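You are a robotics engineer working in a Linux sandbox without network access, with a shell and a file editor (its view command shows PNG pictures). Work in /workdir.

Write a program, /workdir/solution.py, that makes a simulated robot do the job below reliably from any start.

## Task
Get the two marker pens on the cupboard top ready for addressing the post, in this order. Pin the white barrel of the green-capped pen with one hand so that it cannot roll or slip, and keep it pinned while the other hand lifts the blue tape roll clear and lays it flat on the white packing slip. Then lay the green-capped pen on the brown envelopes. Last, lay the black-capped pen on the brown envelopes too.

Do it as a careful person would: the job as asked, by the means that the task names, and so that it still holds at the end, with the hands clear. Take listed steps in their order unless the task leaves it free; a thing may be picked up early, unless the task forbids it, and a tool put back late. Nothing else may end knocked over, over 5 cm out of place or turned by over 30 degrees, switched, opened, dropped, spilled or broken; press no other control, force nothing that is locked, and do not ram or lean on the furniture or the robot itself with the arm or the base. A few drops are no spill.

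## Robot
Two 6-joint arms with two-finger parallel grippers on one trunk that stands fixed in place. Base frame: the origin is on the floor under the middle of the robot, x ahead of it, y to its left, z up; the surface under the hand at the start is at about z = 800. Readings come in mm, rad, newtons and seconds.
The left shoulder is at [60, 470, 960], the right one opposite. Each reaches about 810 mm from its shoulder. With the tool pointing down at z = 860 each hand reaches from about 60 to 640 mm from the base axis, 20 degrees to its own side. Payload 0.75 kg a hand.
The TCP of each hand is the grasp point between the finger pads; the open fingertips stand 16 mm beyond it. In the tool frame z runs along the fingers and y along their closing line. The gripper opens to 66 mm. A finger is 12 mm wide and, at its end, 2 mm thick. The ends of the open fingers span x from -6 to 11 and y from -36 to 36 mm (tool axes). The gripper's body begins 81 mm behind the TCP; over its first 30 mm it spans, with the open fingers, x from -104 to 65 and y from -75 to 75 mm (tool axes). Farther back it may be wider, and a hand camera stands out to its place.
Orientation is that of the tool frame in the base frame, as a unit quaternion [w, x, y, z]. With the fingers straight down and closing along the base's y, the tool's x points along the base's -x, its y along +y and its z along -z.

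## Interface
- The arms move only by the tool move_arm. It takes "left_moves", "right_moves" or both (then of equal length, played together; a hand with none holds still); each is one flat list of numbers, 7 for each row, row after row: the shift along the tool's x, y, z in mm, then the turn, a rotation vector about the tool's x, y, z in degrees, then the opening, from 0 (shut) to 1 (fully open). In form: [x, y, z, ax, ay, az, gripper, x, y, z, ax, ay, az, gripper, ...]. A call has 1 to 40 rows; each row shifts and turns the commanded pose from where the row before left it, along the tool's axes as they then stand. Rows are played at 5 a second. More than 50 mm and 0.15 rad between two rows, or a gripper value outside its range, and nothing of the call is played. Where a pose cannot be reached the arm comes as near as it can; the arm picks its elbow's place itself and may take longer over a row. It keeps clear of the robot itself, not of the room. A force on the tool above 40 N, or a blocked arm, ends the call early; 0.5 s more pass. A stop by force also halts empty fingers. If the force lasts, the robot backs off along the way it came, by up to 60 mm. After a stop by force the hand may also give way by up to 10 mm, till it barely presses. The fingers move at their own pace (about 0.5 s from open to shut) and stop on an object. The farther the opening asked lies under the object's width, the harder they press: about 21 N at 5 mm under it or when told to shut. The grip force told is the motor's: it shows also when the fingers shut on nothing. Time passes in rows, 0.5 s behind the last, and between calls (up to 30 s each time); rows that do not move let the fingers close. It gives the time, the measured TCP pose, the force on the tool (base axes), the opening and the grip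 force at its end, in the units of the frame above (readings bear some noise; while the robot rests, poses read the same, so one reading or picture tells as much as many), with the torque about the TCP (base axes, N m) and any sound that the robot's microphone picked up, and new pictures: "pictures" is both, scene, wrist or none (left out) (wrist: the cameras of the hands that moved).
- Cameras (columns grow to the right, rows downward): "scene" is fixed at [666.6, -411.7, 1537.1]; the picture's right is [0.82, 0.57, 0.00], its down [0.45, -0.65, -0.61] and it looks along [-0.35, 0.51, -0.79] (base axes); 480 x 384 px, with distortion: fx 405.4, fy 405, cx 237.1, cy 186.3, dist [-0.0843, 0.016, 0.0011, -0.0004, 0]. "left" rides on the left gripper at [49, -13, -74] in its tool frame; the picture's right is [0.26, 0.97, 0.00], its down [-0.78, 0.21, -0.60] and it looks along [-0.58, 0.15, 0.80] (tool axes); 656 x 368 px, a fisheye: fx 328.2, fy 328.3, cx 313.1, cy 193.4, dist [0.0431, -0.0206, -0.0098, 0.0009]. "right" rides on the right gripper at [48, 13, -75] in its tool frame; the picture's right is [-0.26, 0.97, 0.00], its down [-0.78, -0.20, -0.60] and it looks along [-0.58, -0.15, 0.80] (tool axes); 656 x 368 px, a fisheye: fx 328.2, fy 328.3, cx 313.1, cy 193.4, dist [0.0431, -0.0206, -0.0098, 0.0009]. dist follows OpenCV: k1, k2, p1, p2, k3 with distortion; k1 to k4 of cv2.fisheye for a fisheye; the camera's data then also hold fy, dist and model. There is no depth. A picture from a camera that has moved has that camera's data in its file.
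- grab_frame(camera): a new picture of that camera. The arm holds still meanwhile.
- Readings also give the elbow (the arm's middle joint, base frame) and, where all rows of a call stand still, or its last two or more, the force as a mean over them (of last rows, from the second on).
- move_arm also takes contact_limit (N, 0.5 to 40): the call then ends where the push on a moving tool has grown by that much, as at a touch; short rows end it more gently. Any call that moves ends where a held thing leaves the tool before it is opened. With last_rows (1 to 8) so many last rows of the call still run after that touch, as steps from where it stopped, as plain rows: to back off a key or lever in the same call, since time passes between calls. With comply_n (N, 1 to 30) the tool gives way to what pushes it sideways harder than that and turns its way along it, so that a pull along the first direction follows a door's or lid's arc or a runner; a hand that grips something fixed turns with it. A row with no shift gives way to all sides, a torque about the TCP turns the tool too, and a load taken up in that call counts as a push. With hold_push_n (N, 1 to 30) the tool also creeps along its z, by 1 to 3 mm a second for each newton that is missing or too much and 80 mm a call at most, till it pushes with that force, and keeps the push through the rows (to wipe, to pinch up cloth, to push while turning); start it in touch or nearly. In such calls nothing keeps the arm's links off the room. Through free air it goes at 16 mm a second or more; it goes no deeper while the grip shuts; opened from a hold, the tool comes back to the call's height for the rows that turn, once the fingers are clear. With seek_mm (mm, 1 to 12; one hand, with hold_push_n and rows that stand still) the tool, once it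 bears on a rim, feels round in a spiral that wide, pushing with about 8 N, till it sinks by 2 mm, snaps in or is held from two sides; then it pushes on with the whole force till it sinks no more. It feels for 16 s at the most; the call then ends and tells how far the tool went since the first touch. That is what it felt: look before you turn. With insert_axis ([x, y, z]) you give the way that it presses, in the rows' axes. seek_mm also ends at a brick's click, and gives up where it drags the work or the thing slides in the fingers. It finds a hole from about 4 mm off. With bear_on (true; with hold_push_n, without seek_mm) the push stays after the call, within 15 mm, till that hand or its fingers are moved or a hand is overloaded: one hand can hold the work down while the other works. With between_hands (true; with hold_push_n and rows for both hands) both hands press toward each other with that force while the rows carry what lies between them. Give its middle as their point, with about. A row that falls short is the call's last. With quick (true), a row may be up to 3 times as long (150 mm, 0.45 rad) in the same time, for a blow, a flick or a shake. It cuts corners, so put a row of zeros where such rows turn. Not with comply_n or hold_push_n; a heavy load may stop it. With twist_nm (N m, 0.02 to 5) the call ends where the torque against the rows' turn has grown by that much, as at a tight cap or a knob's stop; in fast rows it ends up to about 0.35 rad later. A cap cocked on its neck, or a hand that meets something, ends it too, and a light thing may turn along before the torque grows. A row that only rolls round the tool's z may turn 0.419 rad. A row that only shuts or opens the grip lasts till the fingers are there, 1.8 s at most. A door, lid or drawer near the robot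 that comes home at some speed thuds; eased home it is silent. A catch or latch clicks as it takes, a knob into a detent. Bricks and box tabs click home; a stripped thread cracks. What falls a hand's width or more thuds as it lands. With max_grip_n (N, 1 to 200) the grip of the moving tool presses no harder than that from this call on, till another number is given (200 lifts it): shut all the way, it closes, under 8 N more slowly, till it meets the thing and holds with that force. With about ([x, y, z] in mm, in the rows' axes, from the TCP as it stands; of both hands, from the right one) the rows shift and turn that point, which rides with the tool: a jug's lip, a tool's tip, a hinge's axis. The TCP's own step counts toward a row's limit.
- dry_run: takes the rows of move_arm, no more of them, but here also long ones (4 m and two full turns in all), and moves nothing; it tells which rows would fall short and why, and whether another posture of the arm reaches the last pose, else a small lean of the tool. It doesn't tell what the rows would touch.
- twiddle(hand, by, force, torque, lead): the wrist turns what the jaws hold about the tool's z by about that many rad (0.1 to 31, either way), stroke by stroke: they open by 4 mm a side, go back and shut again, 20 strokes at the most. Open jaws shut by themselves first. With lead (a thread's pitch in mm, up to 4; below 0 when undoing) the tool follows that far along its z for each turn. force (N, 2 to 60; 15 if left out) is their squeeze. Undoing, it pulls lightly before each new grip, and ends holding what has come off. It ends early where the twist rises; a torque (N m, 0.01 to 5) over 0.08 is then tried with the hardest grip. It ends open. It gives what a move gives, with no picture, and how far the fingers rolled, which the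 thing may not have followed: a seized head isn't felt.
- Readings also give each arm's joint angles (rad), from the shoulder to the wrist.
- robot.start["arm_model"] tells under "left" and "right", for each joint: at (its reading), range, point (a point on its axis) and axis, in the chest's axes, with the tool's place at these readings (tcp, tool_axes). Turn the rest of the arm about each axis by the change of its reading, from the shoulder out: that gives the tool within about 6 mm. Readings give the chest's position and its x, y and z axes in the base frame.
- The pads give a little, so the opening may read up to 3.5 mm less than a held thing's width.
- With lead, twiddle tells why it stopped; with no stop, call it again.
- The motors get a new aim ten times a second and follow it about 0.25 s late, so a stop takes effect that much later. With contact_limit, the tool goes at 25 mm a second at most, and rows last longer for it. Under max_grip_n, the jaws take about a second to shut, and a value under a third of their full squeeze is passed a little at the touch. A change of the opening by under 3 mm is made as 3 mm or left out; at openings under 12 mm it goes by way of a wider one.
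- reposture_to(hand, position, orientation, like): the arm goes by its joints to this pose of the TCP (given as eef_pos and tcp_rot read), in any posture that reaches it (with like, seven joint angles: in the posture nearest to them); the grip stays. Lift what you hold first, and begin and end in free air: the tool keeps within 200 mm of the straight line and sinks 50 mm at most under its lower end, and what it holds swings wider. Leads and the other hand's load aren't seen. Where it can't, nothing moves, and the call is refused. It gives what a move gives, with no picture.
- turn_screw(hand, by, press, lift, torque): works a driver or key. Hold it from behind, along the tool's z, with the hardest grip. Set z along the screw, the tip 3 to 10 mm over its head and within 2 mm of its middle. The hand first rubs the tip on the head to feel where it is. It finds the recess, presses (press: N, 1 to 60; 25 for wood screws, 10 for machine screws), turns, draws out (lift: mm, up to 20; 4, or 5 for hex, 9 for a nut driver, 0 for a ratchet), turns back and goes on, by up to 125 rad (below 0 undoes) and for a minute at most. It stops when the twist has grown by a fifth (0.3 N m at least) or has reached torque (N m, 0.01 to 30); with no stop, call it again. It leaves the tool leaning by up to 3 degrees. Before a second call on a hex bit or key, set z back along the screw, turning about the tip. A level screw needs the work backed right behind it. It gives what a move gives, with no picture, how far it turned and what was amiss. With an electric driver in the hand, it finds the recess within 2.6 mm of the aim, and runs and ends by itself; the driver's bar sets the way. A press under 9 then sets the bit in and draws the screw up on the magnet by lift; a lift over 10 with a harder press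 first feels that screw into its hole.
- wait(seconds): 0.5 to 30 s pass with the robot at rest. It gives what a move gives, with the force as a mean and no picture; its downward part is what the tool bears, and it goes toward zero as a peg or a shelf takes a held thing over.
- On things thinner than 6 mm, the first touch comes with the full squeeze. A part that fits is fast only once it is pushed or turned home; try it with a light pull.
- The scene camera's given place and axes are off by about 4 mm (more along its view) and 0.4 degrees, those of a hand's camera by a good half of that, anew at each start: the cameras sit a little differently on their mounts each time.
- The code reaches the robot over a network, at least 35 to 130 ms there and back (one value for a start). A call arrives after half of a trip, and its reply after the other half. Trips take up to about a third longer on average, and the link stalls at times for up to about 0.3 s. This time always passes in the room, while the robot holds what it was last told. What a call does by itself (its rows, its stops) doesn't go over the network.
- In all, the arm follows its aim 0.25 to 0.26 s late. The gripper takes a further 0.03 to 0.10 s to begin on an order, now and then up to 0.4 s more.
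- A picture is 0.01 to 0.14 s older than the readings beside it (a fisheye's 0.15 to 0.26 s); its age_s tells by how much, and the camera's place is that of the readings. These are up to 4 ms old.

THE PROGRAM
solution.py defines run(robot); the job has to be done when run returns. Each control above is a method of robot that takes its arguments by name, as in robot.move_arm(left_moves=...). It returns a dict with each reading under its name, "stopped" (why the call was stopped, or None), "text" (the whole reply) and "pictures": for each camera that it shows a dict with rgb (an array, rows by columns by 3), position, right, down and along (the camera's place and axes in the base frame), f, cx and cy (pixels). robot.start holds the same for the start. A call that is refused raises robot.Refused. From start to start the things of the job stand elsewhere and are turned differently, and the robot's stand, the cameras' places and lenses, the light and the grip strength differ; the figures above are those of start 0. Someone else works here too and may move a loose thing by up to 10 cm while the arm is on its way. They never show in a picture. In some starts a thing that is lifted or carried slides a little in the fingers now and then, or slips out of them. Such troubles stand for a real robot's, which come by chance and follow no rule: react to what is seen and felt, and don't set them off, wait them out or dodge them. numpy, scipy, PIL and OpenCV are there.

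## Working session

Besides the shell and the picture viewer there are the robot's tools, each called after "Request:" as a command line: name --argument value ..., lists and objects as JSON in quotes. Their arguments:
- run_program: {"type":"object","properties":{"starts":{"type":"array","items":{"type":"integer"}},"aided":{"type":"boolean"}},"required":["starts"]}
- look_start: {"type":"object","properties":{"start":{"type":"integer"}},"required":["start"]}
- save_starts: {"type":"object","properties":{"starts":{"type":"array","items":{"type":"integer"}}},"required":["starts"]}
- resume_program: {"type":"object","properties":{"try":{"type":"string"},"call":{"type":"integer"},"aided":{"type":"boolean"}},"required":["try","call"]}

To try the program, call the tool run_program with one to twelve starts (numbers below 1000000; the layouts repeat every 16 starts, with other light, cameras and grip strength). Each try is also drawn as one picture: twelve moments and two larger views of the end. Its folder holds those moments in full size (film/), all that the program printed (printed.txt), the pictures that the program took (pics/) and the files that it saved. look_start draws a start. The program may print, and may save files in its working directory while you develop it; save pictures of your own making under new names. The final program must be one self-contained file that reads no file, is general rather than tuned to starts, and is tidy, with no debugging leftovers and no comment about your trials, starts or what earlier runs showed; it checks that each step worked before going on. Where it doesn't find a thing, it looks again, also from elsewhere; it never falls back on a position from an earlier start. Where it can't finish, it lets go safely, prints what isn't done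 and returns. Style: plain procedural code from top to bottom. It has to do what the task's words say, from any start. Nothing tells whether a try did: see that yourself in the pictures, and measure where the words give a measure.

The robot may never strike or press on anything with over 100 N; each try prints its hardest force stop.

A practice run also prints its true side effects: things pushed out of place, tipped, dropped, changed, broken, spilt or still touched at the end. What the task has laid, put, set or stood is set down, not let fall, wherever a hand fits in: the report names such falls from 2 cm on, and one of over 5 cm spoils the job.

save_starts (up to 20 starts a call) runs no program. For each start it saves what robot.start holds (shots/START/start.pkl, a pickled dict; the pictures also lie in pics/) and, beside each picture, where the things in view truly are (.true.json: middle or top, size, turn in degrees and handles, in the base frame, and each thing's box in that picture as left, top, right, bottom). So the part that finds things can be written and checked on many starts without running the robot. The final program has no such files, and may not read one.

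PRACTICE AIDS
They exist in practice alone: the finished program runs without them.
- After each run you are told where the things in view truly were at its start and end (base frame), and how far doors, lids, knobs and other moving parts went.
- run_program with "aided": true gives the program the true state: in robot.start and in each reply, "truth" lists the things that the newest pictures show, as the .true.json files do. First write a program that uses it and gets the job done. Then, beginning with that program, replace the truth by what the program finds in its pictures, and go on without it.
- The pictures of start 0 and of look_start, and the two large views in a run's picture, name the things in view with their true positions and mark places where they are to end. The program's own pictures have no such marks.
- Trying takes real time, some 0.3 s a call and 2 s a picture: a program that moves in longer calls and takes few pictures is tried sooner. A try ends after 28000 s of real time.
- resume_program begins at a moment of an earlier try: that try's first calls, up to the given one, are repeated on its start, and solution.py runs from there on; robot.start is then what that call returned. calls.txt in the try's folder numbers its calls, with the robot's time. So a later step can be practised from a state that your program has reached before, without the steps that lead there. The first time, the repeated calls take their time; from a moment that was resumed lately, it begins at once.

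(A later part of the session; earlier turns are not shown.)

```bash
cd /workdir; ls runs/002_start0 runs/002_start0/*/; cut -c1-700 runs/002_start0/printed.txt; head -c 800 runs/002_start0/calls.txt
```

```text
runs/002_start0:
calls.txt
film
film.png
log.pkl
pics
printed.txt
solution.py

runs/002_start0/film/:
00_0s.png
01_5s.png
02_11s.png
03_20s.png
04_22s.png
05_24s.png
06_25s.png
07_28s.png
08_31s.png
09_34s.png
10_36s.png
11_36s.png

runs/002_start0/pics/:
000_left.json
000_left.png
000_right.json
000_right.png
000_scene.json
000_scene.png
027_right.json
027_right.png
027_scene.json
027_scene.png
028_right.json
028_right.png
028_scene.json
028_scene.png
029_right.json
029_right.png
029_scene.json
029_scene.png
030_right.json
030_right.png
030_scene.json
030_scene.png
033_right.json
033_right.png
034_left.json
034_left.png
034_scene.json
034_scene.png
035_right.json
035_right.png
035_scene.json
035_scene.png
036_right.json
036_right.png
036_scene.json
036_scene.png
037_right.json
037_right.png
037_scene.json
037_scene.png
038_left.json
038_left.png
038_scene.json
038_scene.png
dict_keys(['stopped', 'text', 'clock', 'left_eef_pos', 'left_tcp_rot', 'left_contact_force', 'left_torque', 'left_width', 'left_finger_force', 'left_joint angles', 'left_elbow', 'right_eef_pos', 'right_tcp_rot', 'right_contact_force', 'right_torque', 'right_width', 'right_finger_force', 'right_joint angles', 'right_elbow', 'chest position', 'chest axes', 'truth', 'pictures', 'arm_model'])
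still right t 0.8 err [ 0.1  0.1 -0.1] [0. 0. 0.] F [5.3, 7.9, 4.1] w 66.0 0.0 None
clock: 0.8
left_eef_pos: [397.0, 205.8, 994.9]
left_tcp_rot: [-0.004, 0.001, 1.0, 0.004]
left_contact_force: [-0.4, 2.0, -1.2]
left_mean force: [-0.46, 1.79, -0.52]
left_torque: [-0.17, -0.06, -0.01]
left_width: 66.0
left_finger_force: 0.0
left_joint angles: [0.667, 0.257, 0.0, 1.45, -0.002, 1.447, 0.663]
left_elbow: [165.1, 386.9, 1235.0]
right_eef_pos: [341.8, -90.0, 993.7]
right_tcp_rot: [-0.003, 0.0, 1.0, -0.005]
right_contact_force: [5.3, 7.9, 4.1]
right_mean force: [4.37, 6.1, 3.43]
right_torque: [-0.38, 0.24, 0.01]
right_width: 66.0
right_finger_force: 0.0
right_joint angles: [0.934, 0.417, 0.0, 1.21, -0.002, 1.527, 0.932]
right_elbow: [165.1, -328.9, 1210.0]
right joints allow a turn about the tool's z of: [2.094, -3.84]
chest position: [-0.1, -0.1, 959.8]
chest axes: [[1.0, 0.0, 0.0], [0.0, 1.0, 0.0], [0.0, 0.0, 1.0]]
dict_keys(['stopped', 'text', 'clock', 'left_eef_pos', 'left_tcp_rot', 'left_contact_force', 'left_mean force', 'left_torque', 'left_width', 'left_finger_force', 'left_joint angles', 'left_elbow', 'right_eef_pos', 'right_tcp_rot', 'right_contact_force', 'right_mean force', 'right_torque', 'right_width', 'right_finger_force', 'right_joint angles', 'right_elbow', "right joints allow a turn about the tool's z of", 'chest position', 'chest axes', 'truth', 'pictures'])
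still right t 1.6 err [ 0.1  0.1 -0.2] [0. 0. 0.] F [4.4, 7.4, 5.7] w 66.0 0.1 None
a right t 2.8 err [-2.6 -1.8  4.3] [ 0.5 -0.3  0. ] F [-15.4, -14.9, -7.1] w 66.0 0.1 None
still right t 3.5 err [-2.2 -1.7  4.2] [ 0.5 -0.3  0. ] F [-15.4, -14.3, -7.4] w 66.0 0.1 None
still right t 4.3 err [-2.1 -1.7  4.3] [ 0.5 -0.3  0. ] F [-13.8, -13.0, -7.0] w 66.0 0.0 None
down right t 5.3 err [1.4 1.1 9.4] [ 0.8 -0.7  0. ] F [3.5, 2.7, 5.7] w 66.0 0.2 None
still right t 6.1 err [1.3 1.  8.7] [ 0.8 -0.7  0. ] F [3.3, 3.6, 5.9] w 66.0 0.2 None
up right t 7.1 err [-0.7 -0.9 -4.5] [-0.2  0.3 -0. ] F [-8.7, -8.1, -7.5] w 66.0 0.1 None
x+2 right t 7.9 err [-1.3 -0.4 -1.1] [ 0.1  0.1 -0. ] F [-10.9, -9.6, -7.3] w 66.0 0.1 None
x+2 right t 8.7 err [-1.  -0.8  0.8] [ 0.2  0.  -0. ] F [-13.7, -12.5, -6.9] w 66.0 0.1 None
x+2 right t 9.5 err [-0.6 -0.8  3.5] [ 0.5 -0.2 -0. ] F [-14.8, -15.2, -6.7] w 66.0 0.1 None
x+2 right t 10.3 err [-0.9 -0.3  4.2] [ 0.6 -0.3  0. ] F [-15.8, -14.4, -6.2] w 66.0 0.0 None
x+2 right t 11.1 err [-1.2  0.   3.6] [ 0.5 -0.3  0. ] F [-14.0, -13.3, -4.7] w 66.0 0.1 None
x-2 right t 11.9 err [ 0.9 -0.1  3.6] [ 0.5 -0.3  0. ] F [5.0, 5.7, 6.0] w 66.0 0.1 None
x-2 right t 12.7 err [ 1.8 -0.8  1.6] [ 0.2 -0.1 -0. ] F [8.3, 7.9, 5.0] w 66.0 0.0 None
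x-2 right t 13.4 err [ 1.9  0.1 -0.3] [0.2 0.  0.1] F [10.0, 8.5, 5.8] w 66.0 0.1 None
x-2 right t 14.2 err [ 2.2 -0.5 -2.8] [-0.1  0.2  0.1] F [11.4, 10.9, 5.3] w 66.0 0.0 None
x-2 right t 15.0 err [ 1.5 -0.1 -5.7] [-0.3  0.6  0.1] F [13.6, 13.0, 3.6] w 66.0 0.0 None
z-2 right t 15.8 err [ 1.7  0.3 -4.2] [-0.2  0.5  0.1] F [12.4, 11.2, 4.5] w 66.0 0.1 None
z-2 right t 16.6 err [ 1.1 -0.5 -5.3] [-0.3  0.6  0.1] F [13.6, 13.5, 4.9] w 66.0 0.1 None
z-2 right t 17.4 err [ 1.4 -0.2 -4.6] [-0.3  0.5  0.1] F [13.2, 13.7, 4.9] w 66.0 0.1 None
z-2 right t 18.2 err [ 1.3 -0.2 -4.7] [-0.2  0.5  0.2] F [12.4, 11.8, 4.4] w 66.0 0.0 None
z-2 right t 19.0 err [ 1.3  0.1 -3.6] [-0.2  0.3  0.2] F [12.2, 11.9, 3.8] w 66.0 0.0 None
grip1 right t 20.4 err [ 1.1  0.  -3.8] [-0.2  0.3  0.2] F [11.2, 10.5, 4.8] w 66.0 0.1 None
grip0.6 right t 22.0 err [ 0.8  0.2 -3.7] [-0.1  0.5  0.2] F [-0.7, -1.0, -2.9] w 40.1 0.0 None
grip0.3 right t 23.6 err [ 0.1  0.1 -3.4] [-0.2  0.5  0.2] F [-3.6, -3.7, -3.4] w 20.1 0.1 None
grip0 right t 25.2 err [ 0.3  0.1 -4.7] [-0.2  0.5  0.2] F [11.1, 11.7, 3.9] w 0.0 16.8 None
clock: 25.2
left_eef_pos: [396.6, 205.4, 994.9]
left_tcp_rot: [-0.004, 0.002, 1.0, 0.005]
left_contact_force: [0.2, 0.9, 0.9]
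left_mean force: [-0.33, 0.58, -0.11]
left_torque: [-0.08, -0.04, -0.03]
left_width: 66.0
left_finger_force: 0.1
left_joint angles: [0.668, 0.257, 0.0, 1.45, -0.003, 1.449, 0.663]
left_elbow: [165.1, 386.9, 1235.0]
right_eef_pos: [402.0, -120.0, 959.1]
right_tcp_rot: [-0.007, -0.002, 1.0, -0.007]
right_contact_force: [11.1, 11.7, 3.9]
right_mean force: [8.89, 9.27, 2.58]
right_torque: [-0.35, 0.23, 0.02]
right_width: 0.0
right_finger_force: 16.8
right_joint angles: [0.798, 0.497, 0.0, 1.196, 0.0, 1.47, 0.792]
right_elbow: [197.1, -330.0, 1195.0]
right joints allow a turn about the tool's z of: [2.269, -3.84]
chest position: [-0.1, -0.1, 959.8]
chest axes: [[1.0, 0.0, 0.0], [0.0, 1.0, 0.0], [0.0, 0.0, 1.0]]
[{'name': 'marker pen', 'centre': [400.0, 39.0, 809.0], 'size': [135.0, 20.0, 18.0], 'yaw': 90.0, 'tilt': 0, 'foot_top_z': [800.0, 818.0]}, {'name': 'masking tape', 'centre': [401.0, 98.0, 822.0], 'size': [112.0, 112.0, 25.0], 'yaw': -89.0, 'tilt': 11, 'foot_top_z': [797.0, 847.0]}, {'name': 'packing slip', 'centre': [554.0, 229.0, 800.0], 'size': [105.0, 148.0, 0.0], 'yaw': 1.0, 'tilt': 0, 'foot_top_z': [800.0, 800.0]}, {'name': 'bundle of envelopes', 'centre': [429.0, -128.0, 807.0], 'size': [224.0, 114.0, 14.0], 'yaw': -7.0, 'tilt': 0, 'foot_top_z': [800.0, 814.0]}, {'name': 'marker pen', 'centre': [619.0, -43.0, 809.0], 'size': [135.0, 20.0, 18.0], 'yaw': 101.0, 'tilt': 0, 'foot_top_z': 
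{'stopped': None, 'text': 'right hand would fall short: row 1 (row 1: the arm is stretched; short by 294.0 mm and 0.0 rad; no clear posture reaches the last pose from here)', 'right hand would fall short': 'row 1 (row 1: the arm is stretched; short by 294.0 mm and 0.0 rad; no clear posture reaches the last pose from here)', 'truth': [{'name': 'marker pen', 'centre': [400.0, 39.0, 809.0], 'size': [135.0, 20.0, 18.0], 'yaw': 90.0, 'tilt': 0, 'foot_top_z': [800.0, 818.0]}, {'name': 'masking tape', 'centre': [401.0, 98.0, 822.0], 'size': [112.0, 112.0, 25.0], 'yaw': -89.0, 'tilt': 11, 'foot_top_z': [797.0, 847.0]}, {'name': 'packing slip', 'centre': [554.0, 229.0, 800.0], 'size': [105.0, 148.0, 
{'stopped': None, 'text': 'every row is in reach', 'every row is in reach': '', 'truth': [{'name': 'marker pen', 'centre': [400.0, 39.0, 809.0], 'size': [135.0, 20.0, 18.0], 'yaw': 90.0, 'tilt': 0, 'foot_top_z': [800.0, 818.0]}, {'name': 'masking tape', 'centre': [401.0, 98.0, 822.0], 'size': [112.0, 112.0, 25.0], 'yaw': -89.0, 'tilt': 11, 'foot_top_z': [797.0, 847.0]}, {'name': 'packing slip', 'centre': [554.0, 229.0, 800.0], 'size': [105.0, 148.0, 0.0], 'yaw': 1.0, 'tilt': 0, 'foot_top_z': [800.0, 800.0]}, {'name': 'bundle of envelopes', 'centre': [429.0, -128.0, 807.0], 'size': [224.0, 114.0, 14.0], 'yaw': -7.0, 'tilt': 0, 'foot_top_z': [800.0, 814.0]}, {'name': 'marker pen', 'centre': [6
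dict_keys(['stopped', 'text', 'taken', 'truth', 'pictures']) taken
l1 left t 27.5 err [ 0.9 -1.5 -5.8] [ 0.3  0.8 -0.1] F [15.4, -8.5, 1.1] w 66.0 0.0 None
r1 right t 31.3 err [-2.8  0.7  3.8] [-0.  -0.1  0.4] F [-7.4, -7.4, 1.4] w 65.6 0.0 None
r2 right t 32.9 err [2.9 1.7 8.4] [ 0.4 -0.4  0.1] F [2.4, 1.1, 6.0] w 65.6 0.0 None
r3 right t 34.1 err [2.5 1.  7.5] [ 0.3 -0.4  0.2] F [-0.4, -1.3, 4.9] w 65.6 0.1 None
l2 left t 36.3 err [-1.4  1.8  4.3] [-0.2 -0.3  0. ] F [-12.7, 11.8, -1.9] w 45.9 0.2 None
1 0.8 s move_arm
2 1.6 s move_arm
3 2.8 s move_arm
4 3.5 s move_arm
5 4.3 s move_arm
6 5.3 s move_arm
7 6.1 s move_arm
8 7.1 s move_arm
9 7.9 s move_arm
10 8.7 s move_arm
11 9.5 s move_arm
12 10.3 s move_arm
13 11.1 s move_arm
14 11.9 s move_arm
15 12.7 s move_arm
16 13.4 s move_arm
17 14.2 s move_arm
18 15.0 s move_arm
19 15.8 s move_arm
20 16.6 s move_arm
21 17.4 s move_arm
22 18.2 s move_arm
23 19.0 s move_arm
24 20.4 s move_arm
25 22.0 s move_arm
26 23.6 s move_arm
27 25.2 s move_arm
28 25.3 s dry_run
29 25.4 s dry_run
30 25.5 s grab_frame
31 27.5 s move_arm
32 31.3 s move_arm
33 32.9 s move_arm
34 34.1 s move_arm
35 36.3 s move_arm
```

View /workdir/runs/002_start0/film.png

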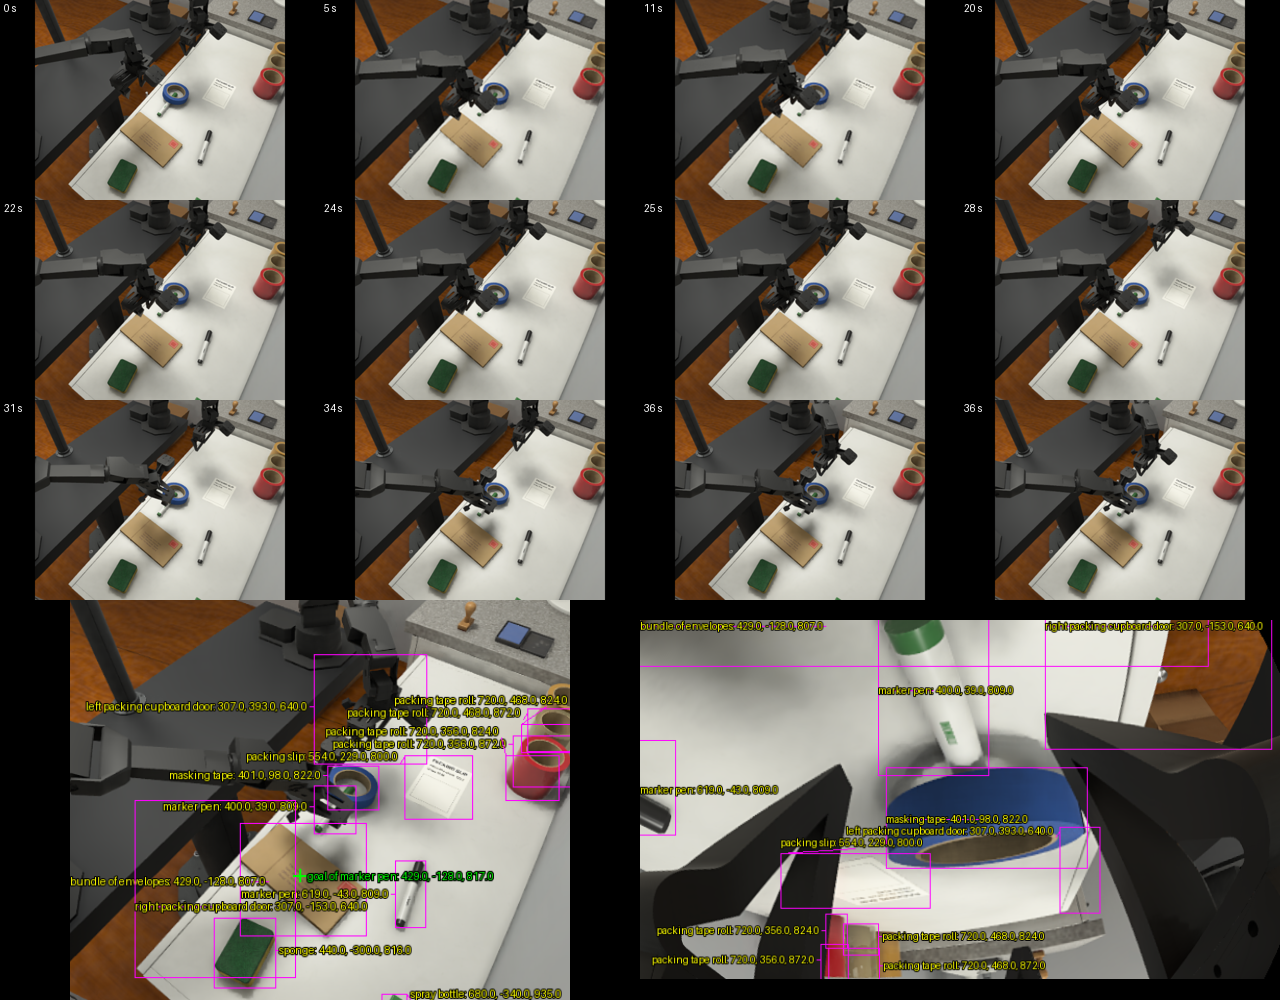

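```bash
cd /workdir; cat > dev/m.py <<'E'
import sys
from PIL import Image, ImageDraw
# usage: m.py out cols scale files...
out,cols,sc=sys.argv[1],int(sys.argv[2]),float(sys.argv[3]); fs=sys.argv[4:]
ims=[Image.open(f).convert('RGB') for f in fs]
ims=[i.resize((int(i.width*sc),int(i.height*sc)),Image.BICUBIC) for i in ims]
w=max(i.width for i in ims);h=max(i.height for i in ims)
W=Image.new('RGB',(w*cols,h*((len(ims)+cols-1)//cols)))
for k,(i,f) in enumerate(zip(ims,fs)):
    ImageDraw.Draw(i).text((4,4),'/'.join(f.split('/')[-3:]).replace('pics/','').replace('.png',''),fill=(255,0,255))
    W.paste(i,((k%cols)*w,(k//cols)*h))
W.save(out)
E
P=runs/002_start0/pics; python3 dev/m.py dev/v.png 2 1 $P/027_right.png $P/028_right.png $P/029_right.png $P/030_right.png $P/035_right.png $P/036_right.png $P/034_left.png $P/038_left.png
```

```text
(no output)
```

View /workdir/dev/v.png

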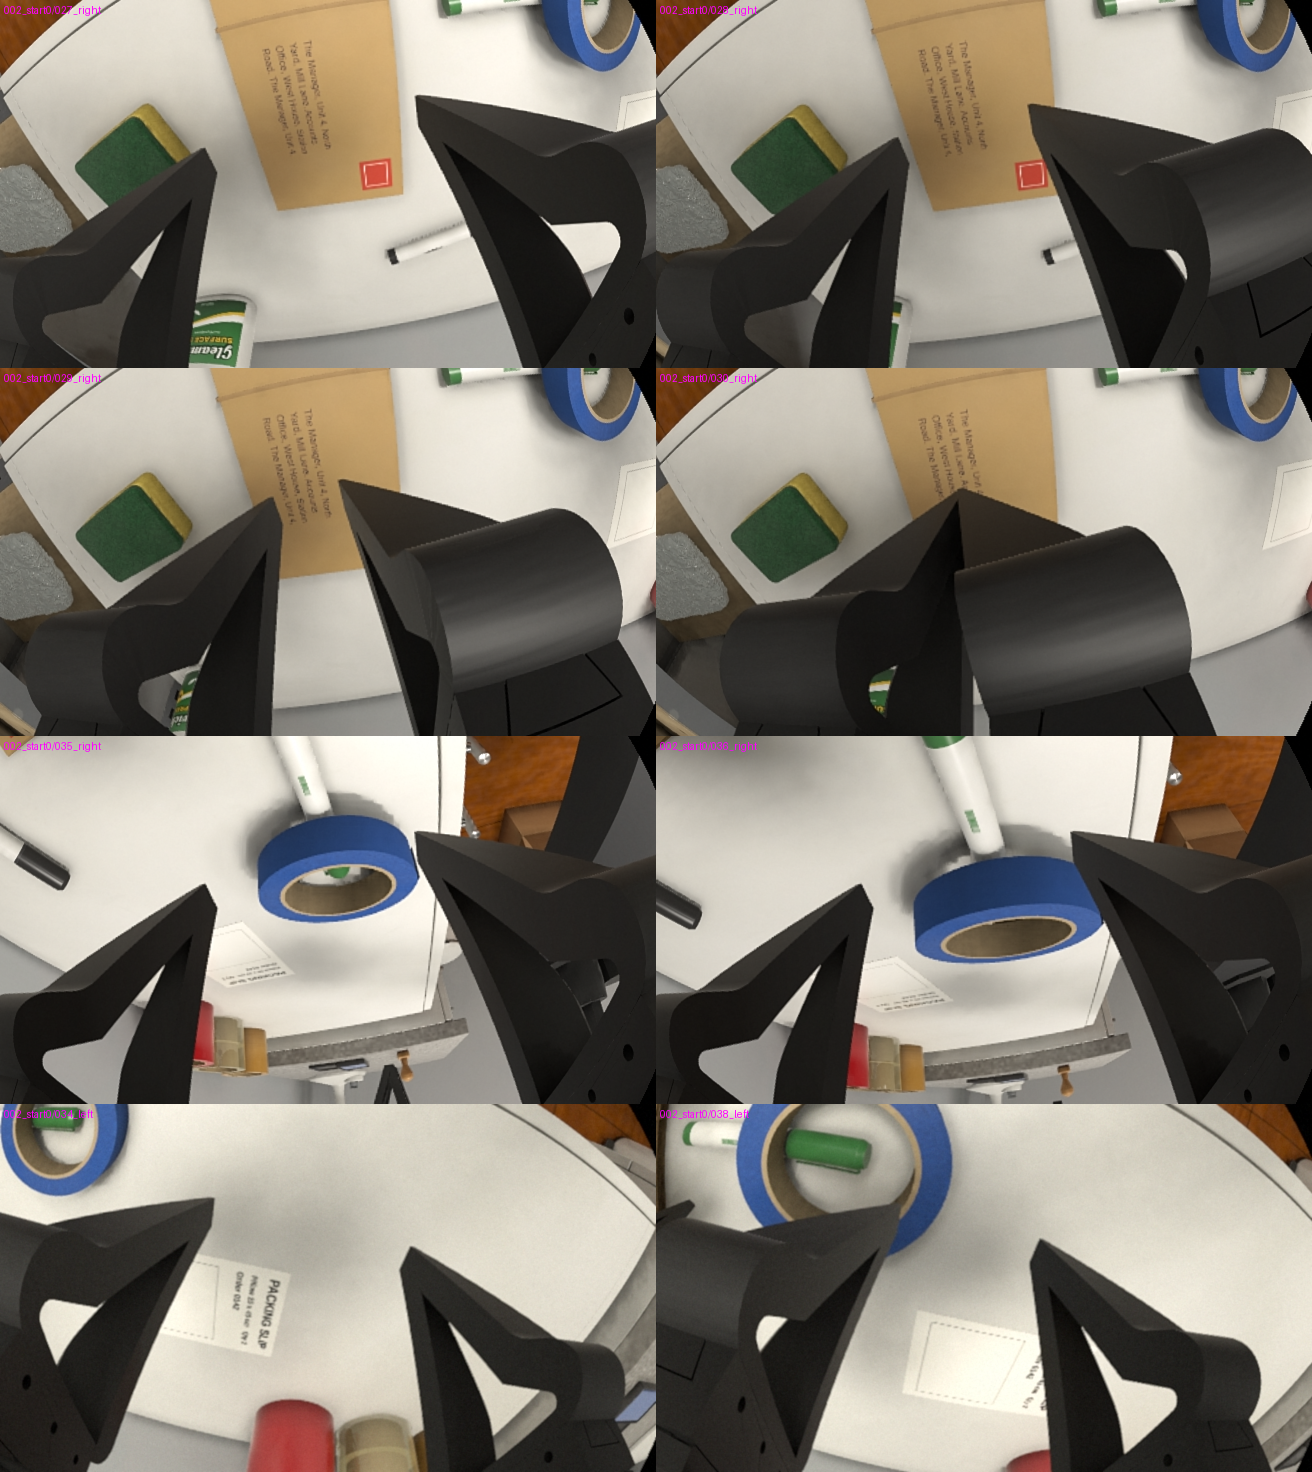

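```bash
cd /workdir; cat > dev/cam.py <<'E'
import numpy as np, cv2, pickle, json
from scipy.spatial.transform import Rotation as Rot
def rot(q): return Rot.from_quat([q[1], q[2], q[3], q[0]]).as_matrix()
def axes(p): return np.array([p['right'],p['down'],p['along']]).T
def proj_cam(p,X):
    d=p['dist']
    if p['model']=='fisheye':
        r=np.hypot(X[...,0],X[...,1])+1e-9; t=np.arctan2(r,X[...,2]); t2=t*t
        s=t*(1+t2*(d[0]+t2*(d[1]+t2*(d[2]+t2*d[3]))))/r
        x,y=X[...,0]*s,X[...,1]*s
    else:
        a,b=X[...,0]/X[...,2],X[...,1]/X[...,2]; r2=a*a+b*b
        s=1+r2*(d[0]+r2*(d[1]+r2*d[4]))
        x=a*s+2*d[2]*a*b+d[3]*(r2+2*a*a); y=b*s+d[2]*(r2+2*b*b)+2*d[3]*a*b
    return np.stack([p['f']*x+p['cx'],p['fy']*y+p['cy']],-1)
def proj(p,P): return proj_cam(p,(np.asarray(P,float)-p['position'])@axes(p))
def unproj_cam(p,uv):
    uv=np.asarray(uv,float); x=(uv[...,0]-p['cx'])/p['f']; y=(uv[...,1]-p['cy'])/p['fy']; d=p['dist']
    td=np.hypot(x,y)+1e-12; t=td.copy()
    for i in range(20):
        t2=t*t; t=td/(1+t2*(d[0]+t2*(d[1]+t2*(d[2]+t2*d[3]))))
    return np.stack([np.sin(t)*x/td,np.sin(t)*y/td,np.cos(t)],-1)
def Rz(a): return Rot.from_euler('z',a,degrees=True).as_matrix()
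def shapes(t):
    c=np.array(t['centre']); out=[]
    a=np.linspace(0,2*np.pi,60)
    if t['name']=='masking tape':
        R=Rot.from_euler('x',-t['tilt'],degrees=True).as_matrix()
        for r,z in((56,12.5),(38,12.5),(56,-12.5)): out.append(c+np.c_[r*np.cos(a),r*np.sin(a),z+0*a]@R.T)
    elif t['name']=='marker pen':
        R=Rz(t['yaw'])
        for x in(-67.5,67.5): out.append(c+np.c_[x+0*a,9*np.cos(a),9*np.sin(a)]@R.T)
        out.append(c+np.linspace([-67.5,0,0],[67.5,0,0],20)@R.T)
    elif t['name'] in('packing slip','bundle of envelopes'):
        s=np.array(t['size'])/2; k=np.array([[1,1,1],[1,-1,1],[-1,-1,1],[-1,1,1],[1,1,1]])*s
        out.append(c+np.concatenate([np.linspace(k[i],k[i+1],20) for i in range(4)])@Rz(t['yaw']).T)
    return out
def overlay(p,truth,sc=1):
    im=cv2.resize(p['rgb'],None,fx=sc,fy=sc,interpolation=cv2.INTER_CUBIC)
    for t in truth:
        for s in shapes(t):
            uv=(proj(p,s)+.5)*sc-.5
            cv2.polylines(im,[np.round(uv*16).astype(np.int32)],False,(255,0,255),1,cv2.LINE_AA,4)
    return im
def save(name,ims,cols):
    h=max(i.shape[0] for i in ims); w=max(i.shape[1] for i in ims)
    W=np.zeros((h*((len(ims)+cols-1)//cols),w*cols,3),np.uint8)
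    for k,i in enumerate(ims):
        if i.ndim==2: i=np.dstack([i]*3)
        W[k//cols*h:k//cols*h+i.shape[0],k%cols*w:k%cols*w+i.shape[1]]=i
    cv2.imwrite(name,W[...,::-1])
def start(k):
    s=pickle.load(open(f'/workdir/shots/{k}/start.pkl','rb')); th={}
    for c in ['scene','left','right']:
        for t in json.load(open(f'/workdir/shots/{k}/pics/000_{c}.true.json'))['things']: th[(t['name'],tuple(t['centre']))]=t
    s['truth']=list(th.values()); return s
E
cat > dev/t1.py <<'E'
from cam import *
log=pickle.load(open('../runs/002_start0/log.pkl','rb')); tr=log[0][1]['truth']
ims=[]
for tag,r in log:
    if tag in('start','r1','r3','l2'):
        for c in ('left','right'):
            if c in r['pictures']:
                p=r['pictures'][c]; ims.append(overlay(p,tr))
                R=rot(r[c+'_tcp_rot']); print(tag,c,(R.T@(p['position']-r[c+'_eef_pos'])).round(2),(R.T@axes(p)).round(3).T.tolist())
ims.append(overlay(log[0][1]['pictures']['scene'],tr))
save('v.png',ims,2)
E
cd dev; python3 t1.py
```

```text
start left [ 48.47 -12.6  -74.32] [[0.257, 0.967, -0.001], [-0.776, 0.206, -0.596], [-0.576, 0.154, 0.803]]
start right [ 47.35  13.15 -75.15] [[-0.254, 0.967, 0.001], [-0.776, -0.204, -0.597], [-0.577, -0.152, 0.802]]
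r1 right [ 47.31  12.24 -75.13] [[-0.255, 0.967, 0.0], [-0.775, -0.205, -0.597], [-0.578, -0.153, 0.802]]
r3 right [ 46.81  12.8  -75.13] [[-0.256, 0.967, -0.0], [-0.776, -0.205, -0.597], [-0.577, -0.152, 0.802]]
l2 left [ 48.45 -12.6  -74.44] [[0.257, 0.967, -0.002], [-0.776, 0.205, -0.596], [-0.576, 0.155, 0.803]]
```

View /workdir/dev/v.png

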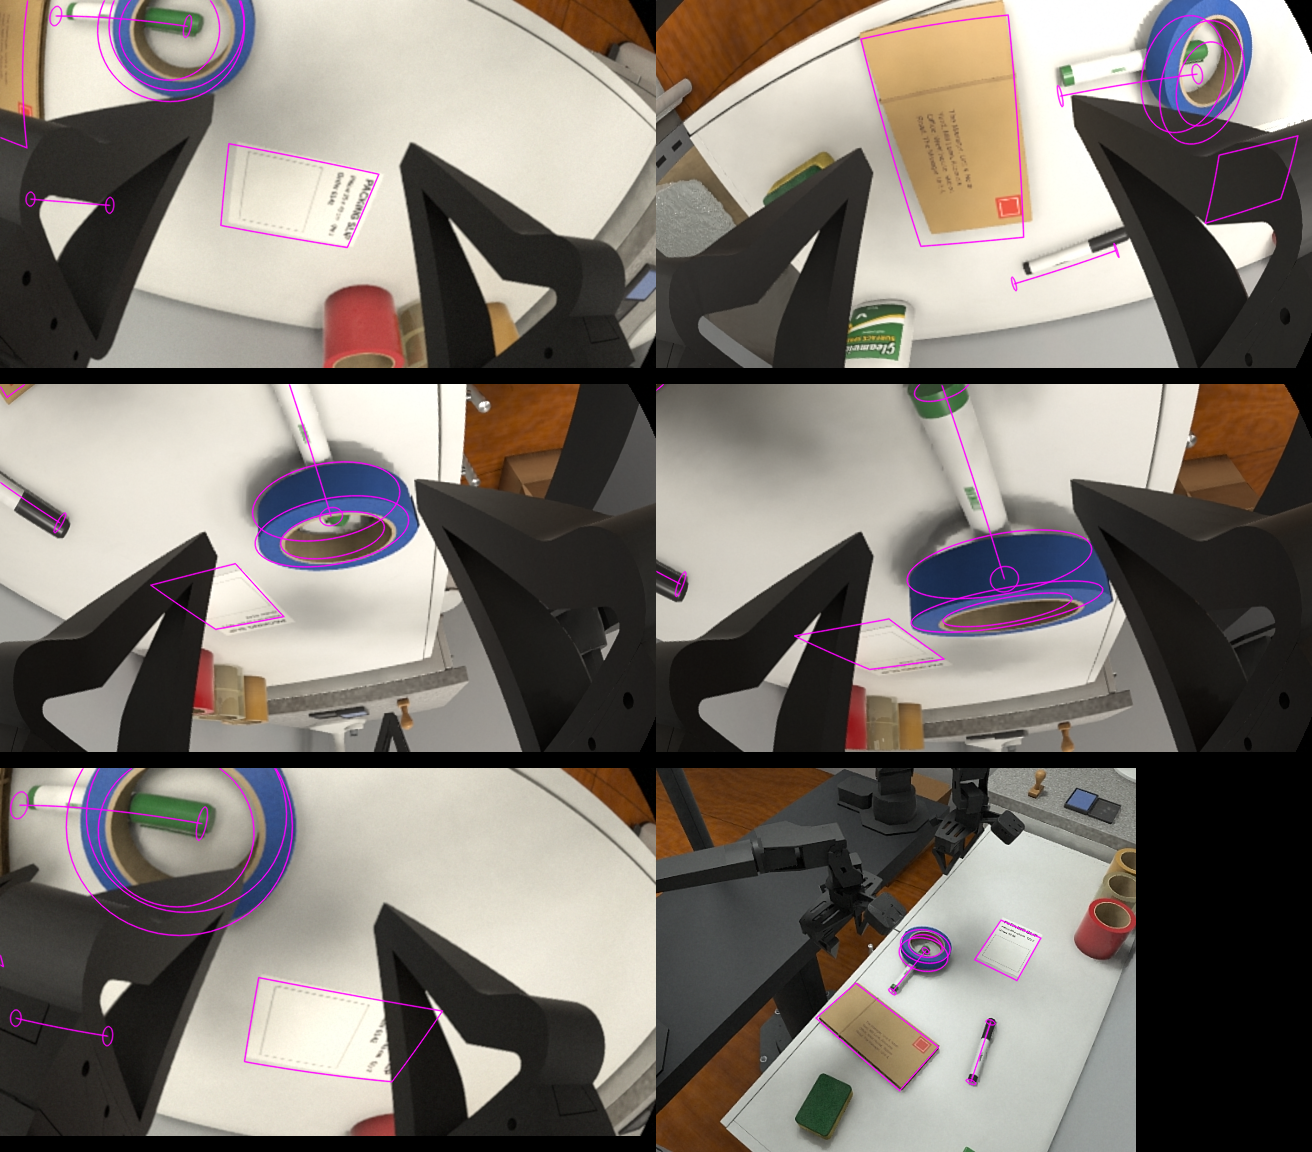

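```bash
cd /workdir/dev; cat > t2.py <<'E'
from cam import *
log=pickle.load(open('../runs/002_start0/log.pkl','rb')); tr=log[0][1]['truth']
L=dict(log)
# finger corner tracking against opening
ims=[]
for tag in ('grip1','grip0.6','grip0.3','grip0'):
    r=L[tag]; p=r['pictures']['right']; print(tag,r['right_width'])
    im=cv2.resize(p['rgb'][80:200,180:460],None,fx=4,fy=4,interpolation=cv2.INTER_CUBIC)
    R=rot(r['right_tcp_rot']); w=r['right_width']/2
    for s in(-1,1):
        for x,z in((6,16),(-6,16),(0,0),(10,0),(-10,0)):
            uv=proj(p,np.array(r['right_eef_pos'])+R@[x,s*w,z]); uv=(uv-[180,80]+.5)*4
            cv2.circle(im,tuple(uv.astype(int)),3,(255,0,255) if z else (0,255,255),-1)
    ims.append(im)
save('v.png',ims[:4:2]+[cv2.resize(L['l2']['pictures']['left']['rgb'][:150,:320],None,fx=3.5,fy=3.2,interpolation=cv2.INTER_CUBIC)],1)
E
python3 t2.py
```

```text
grip1 66.0
grip0.6 40.1
grip0.3 20.1
grip0 0.0
```

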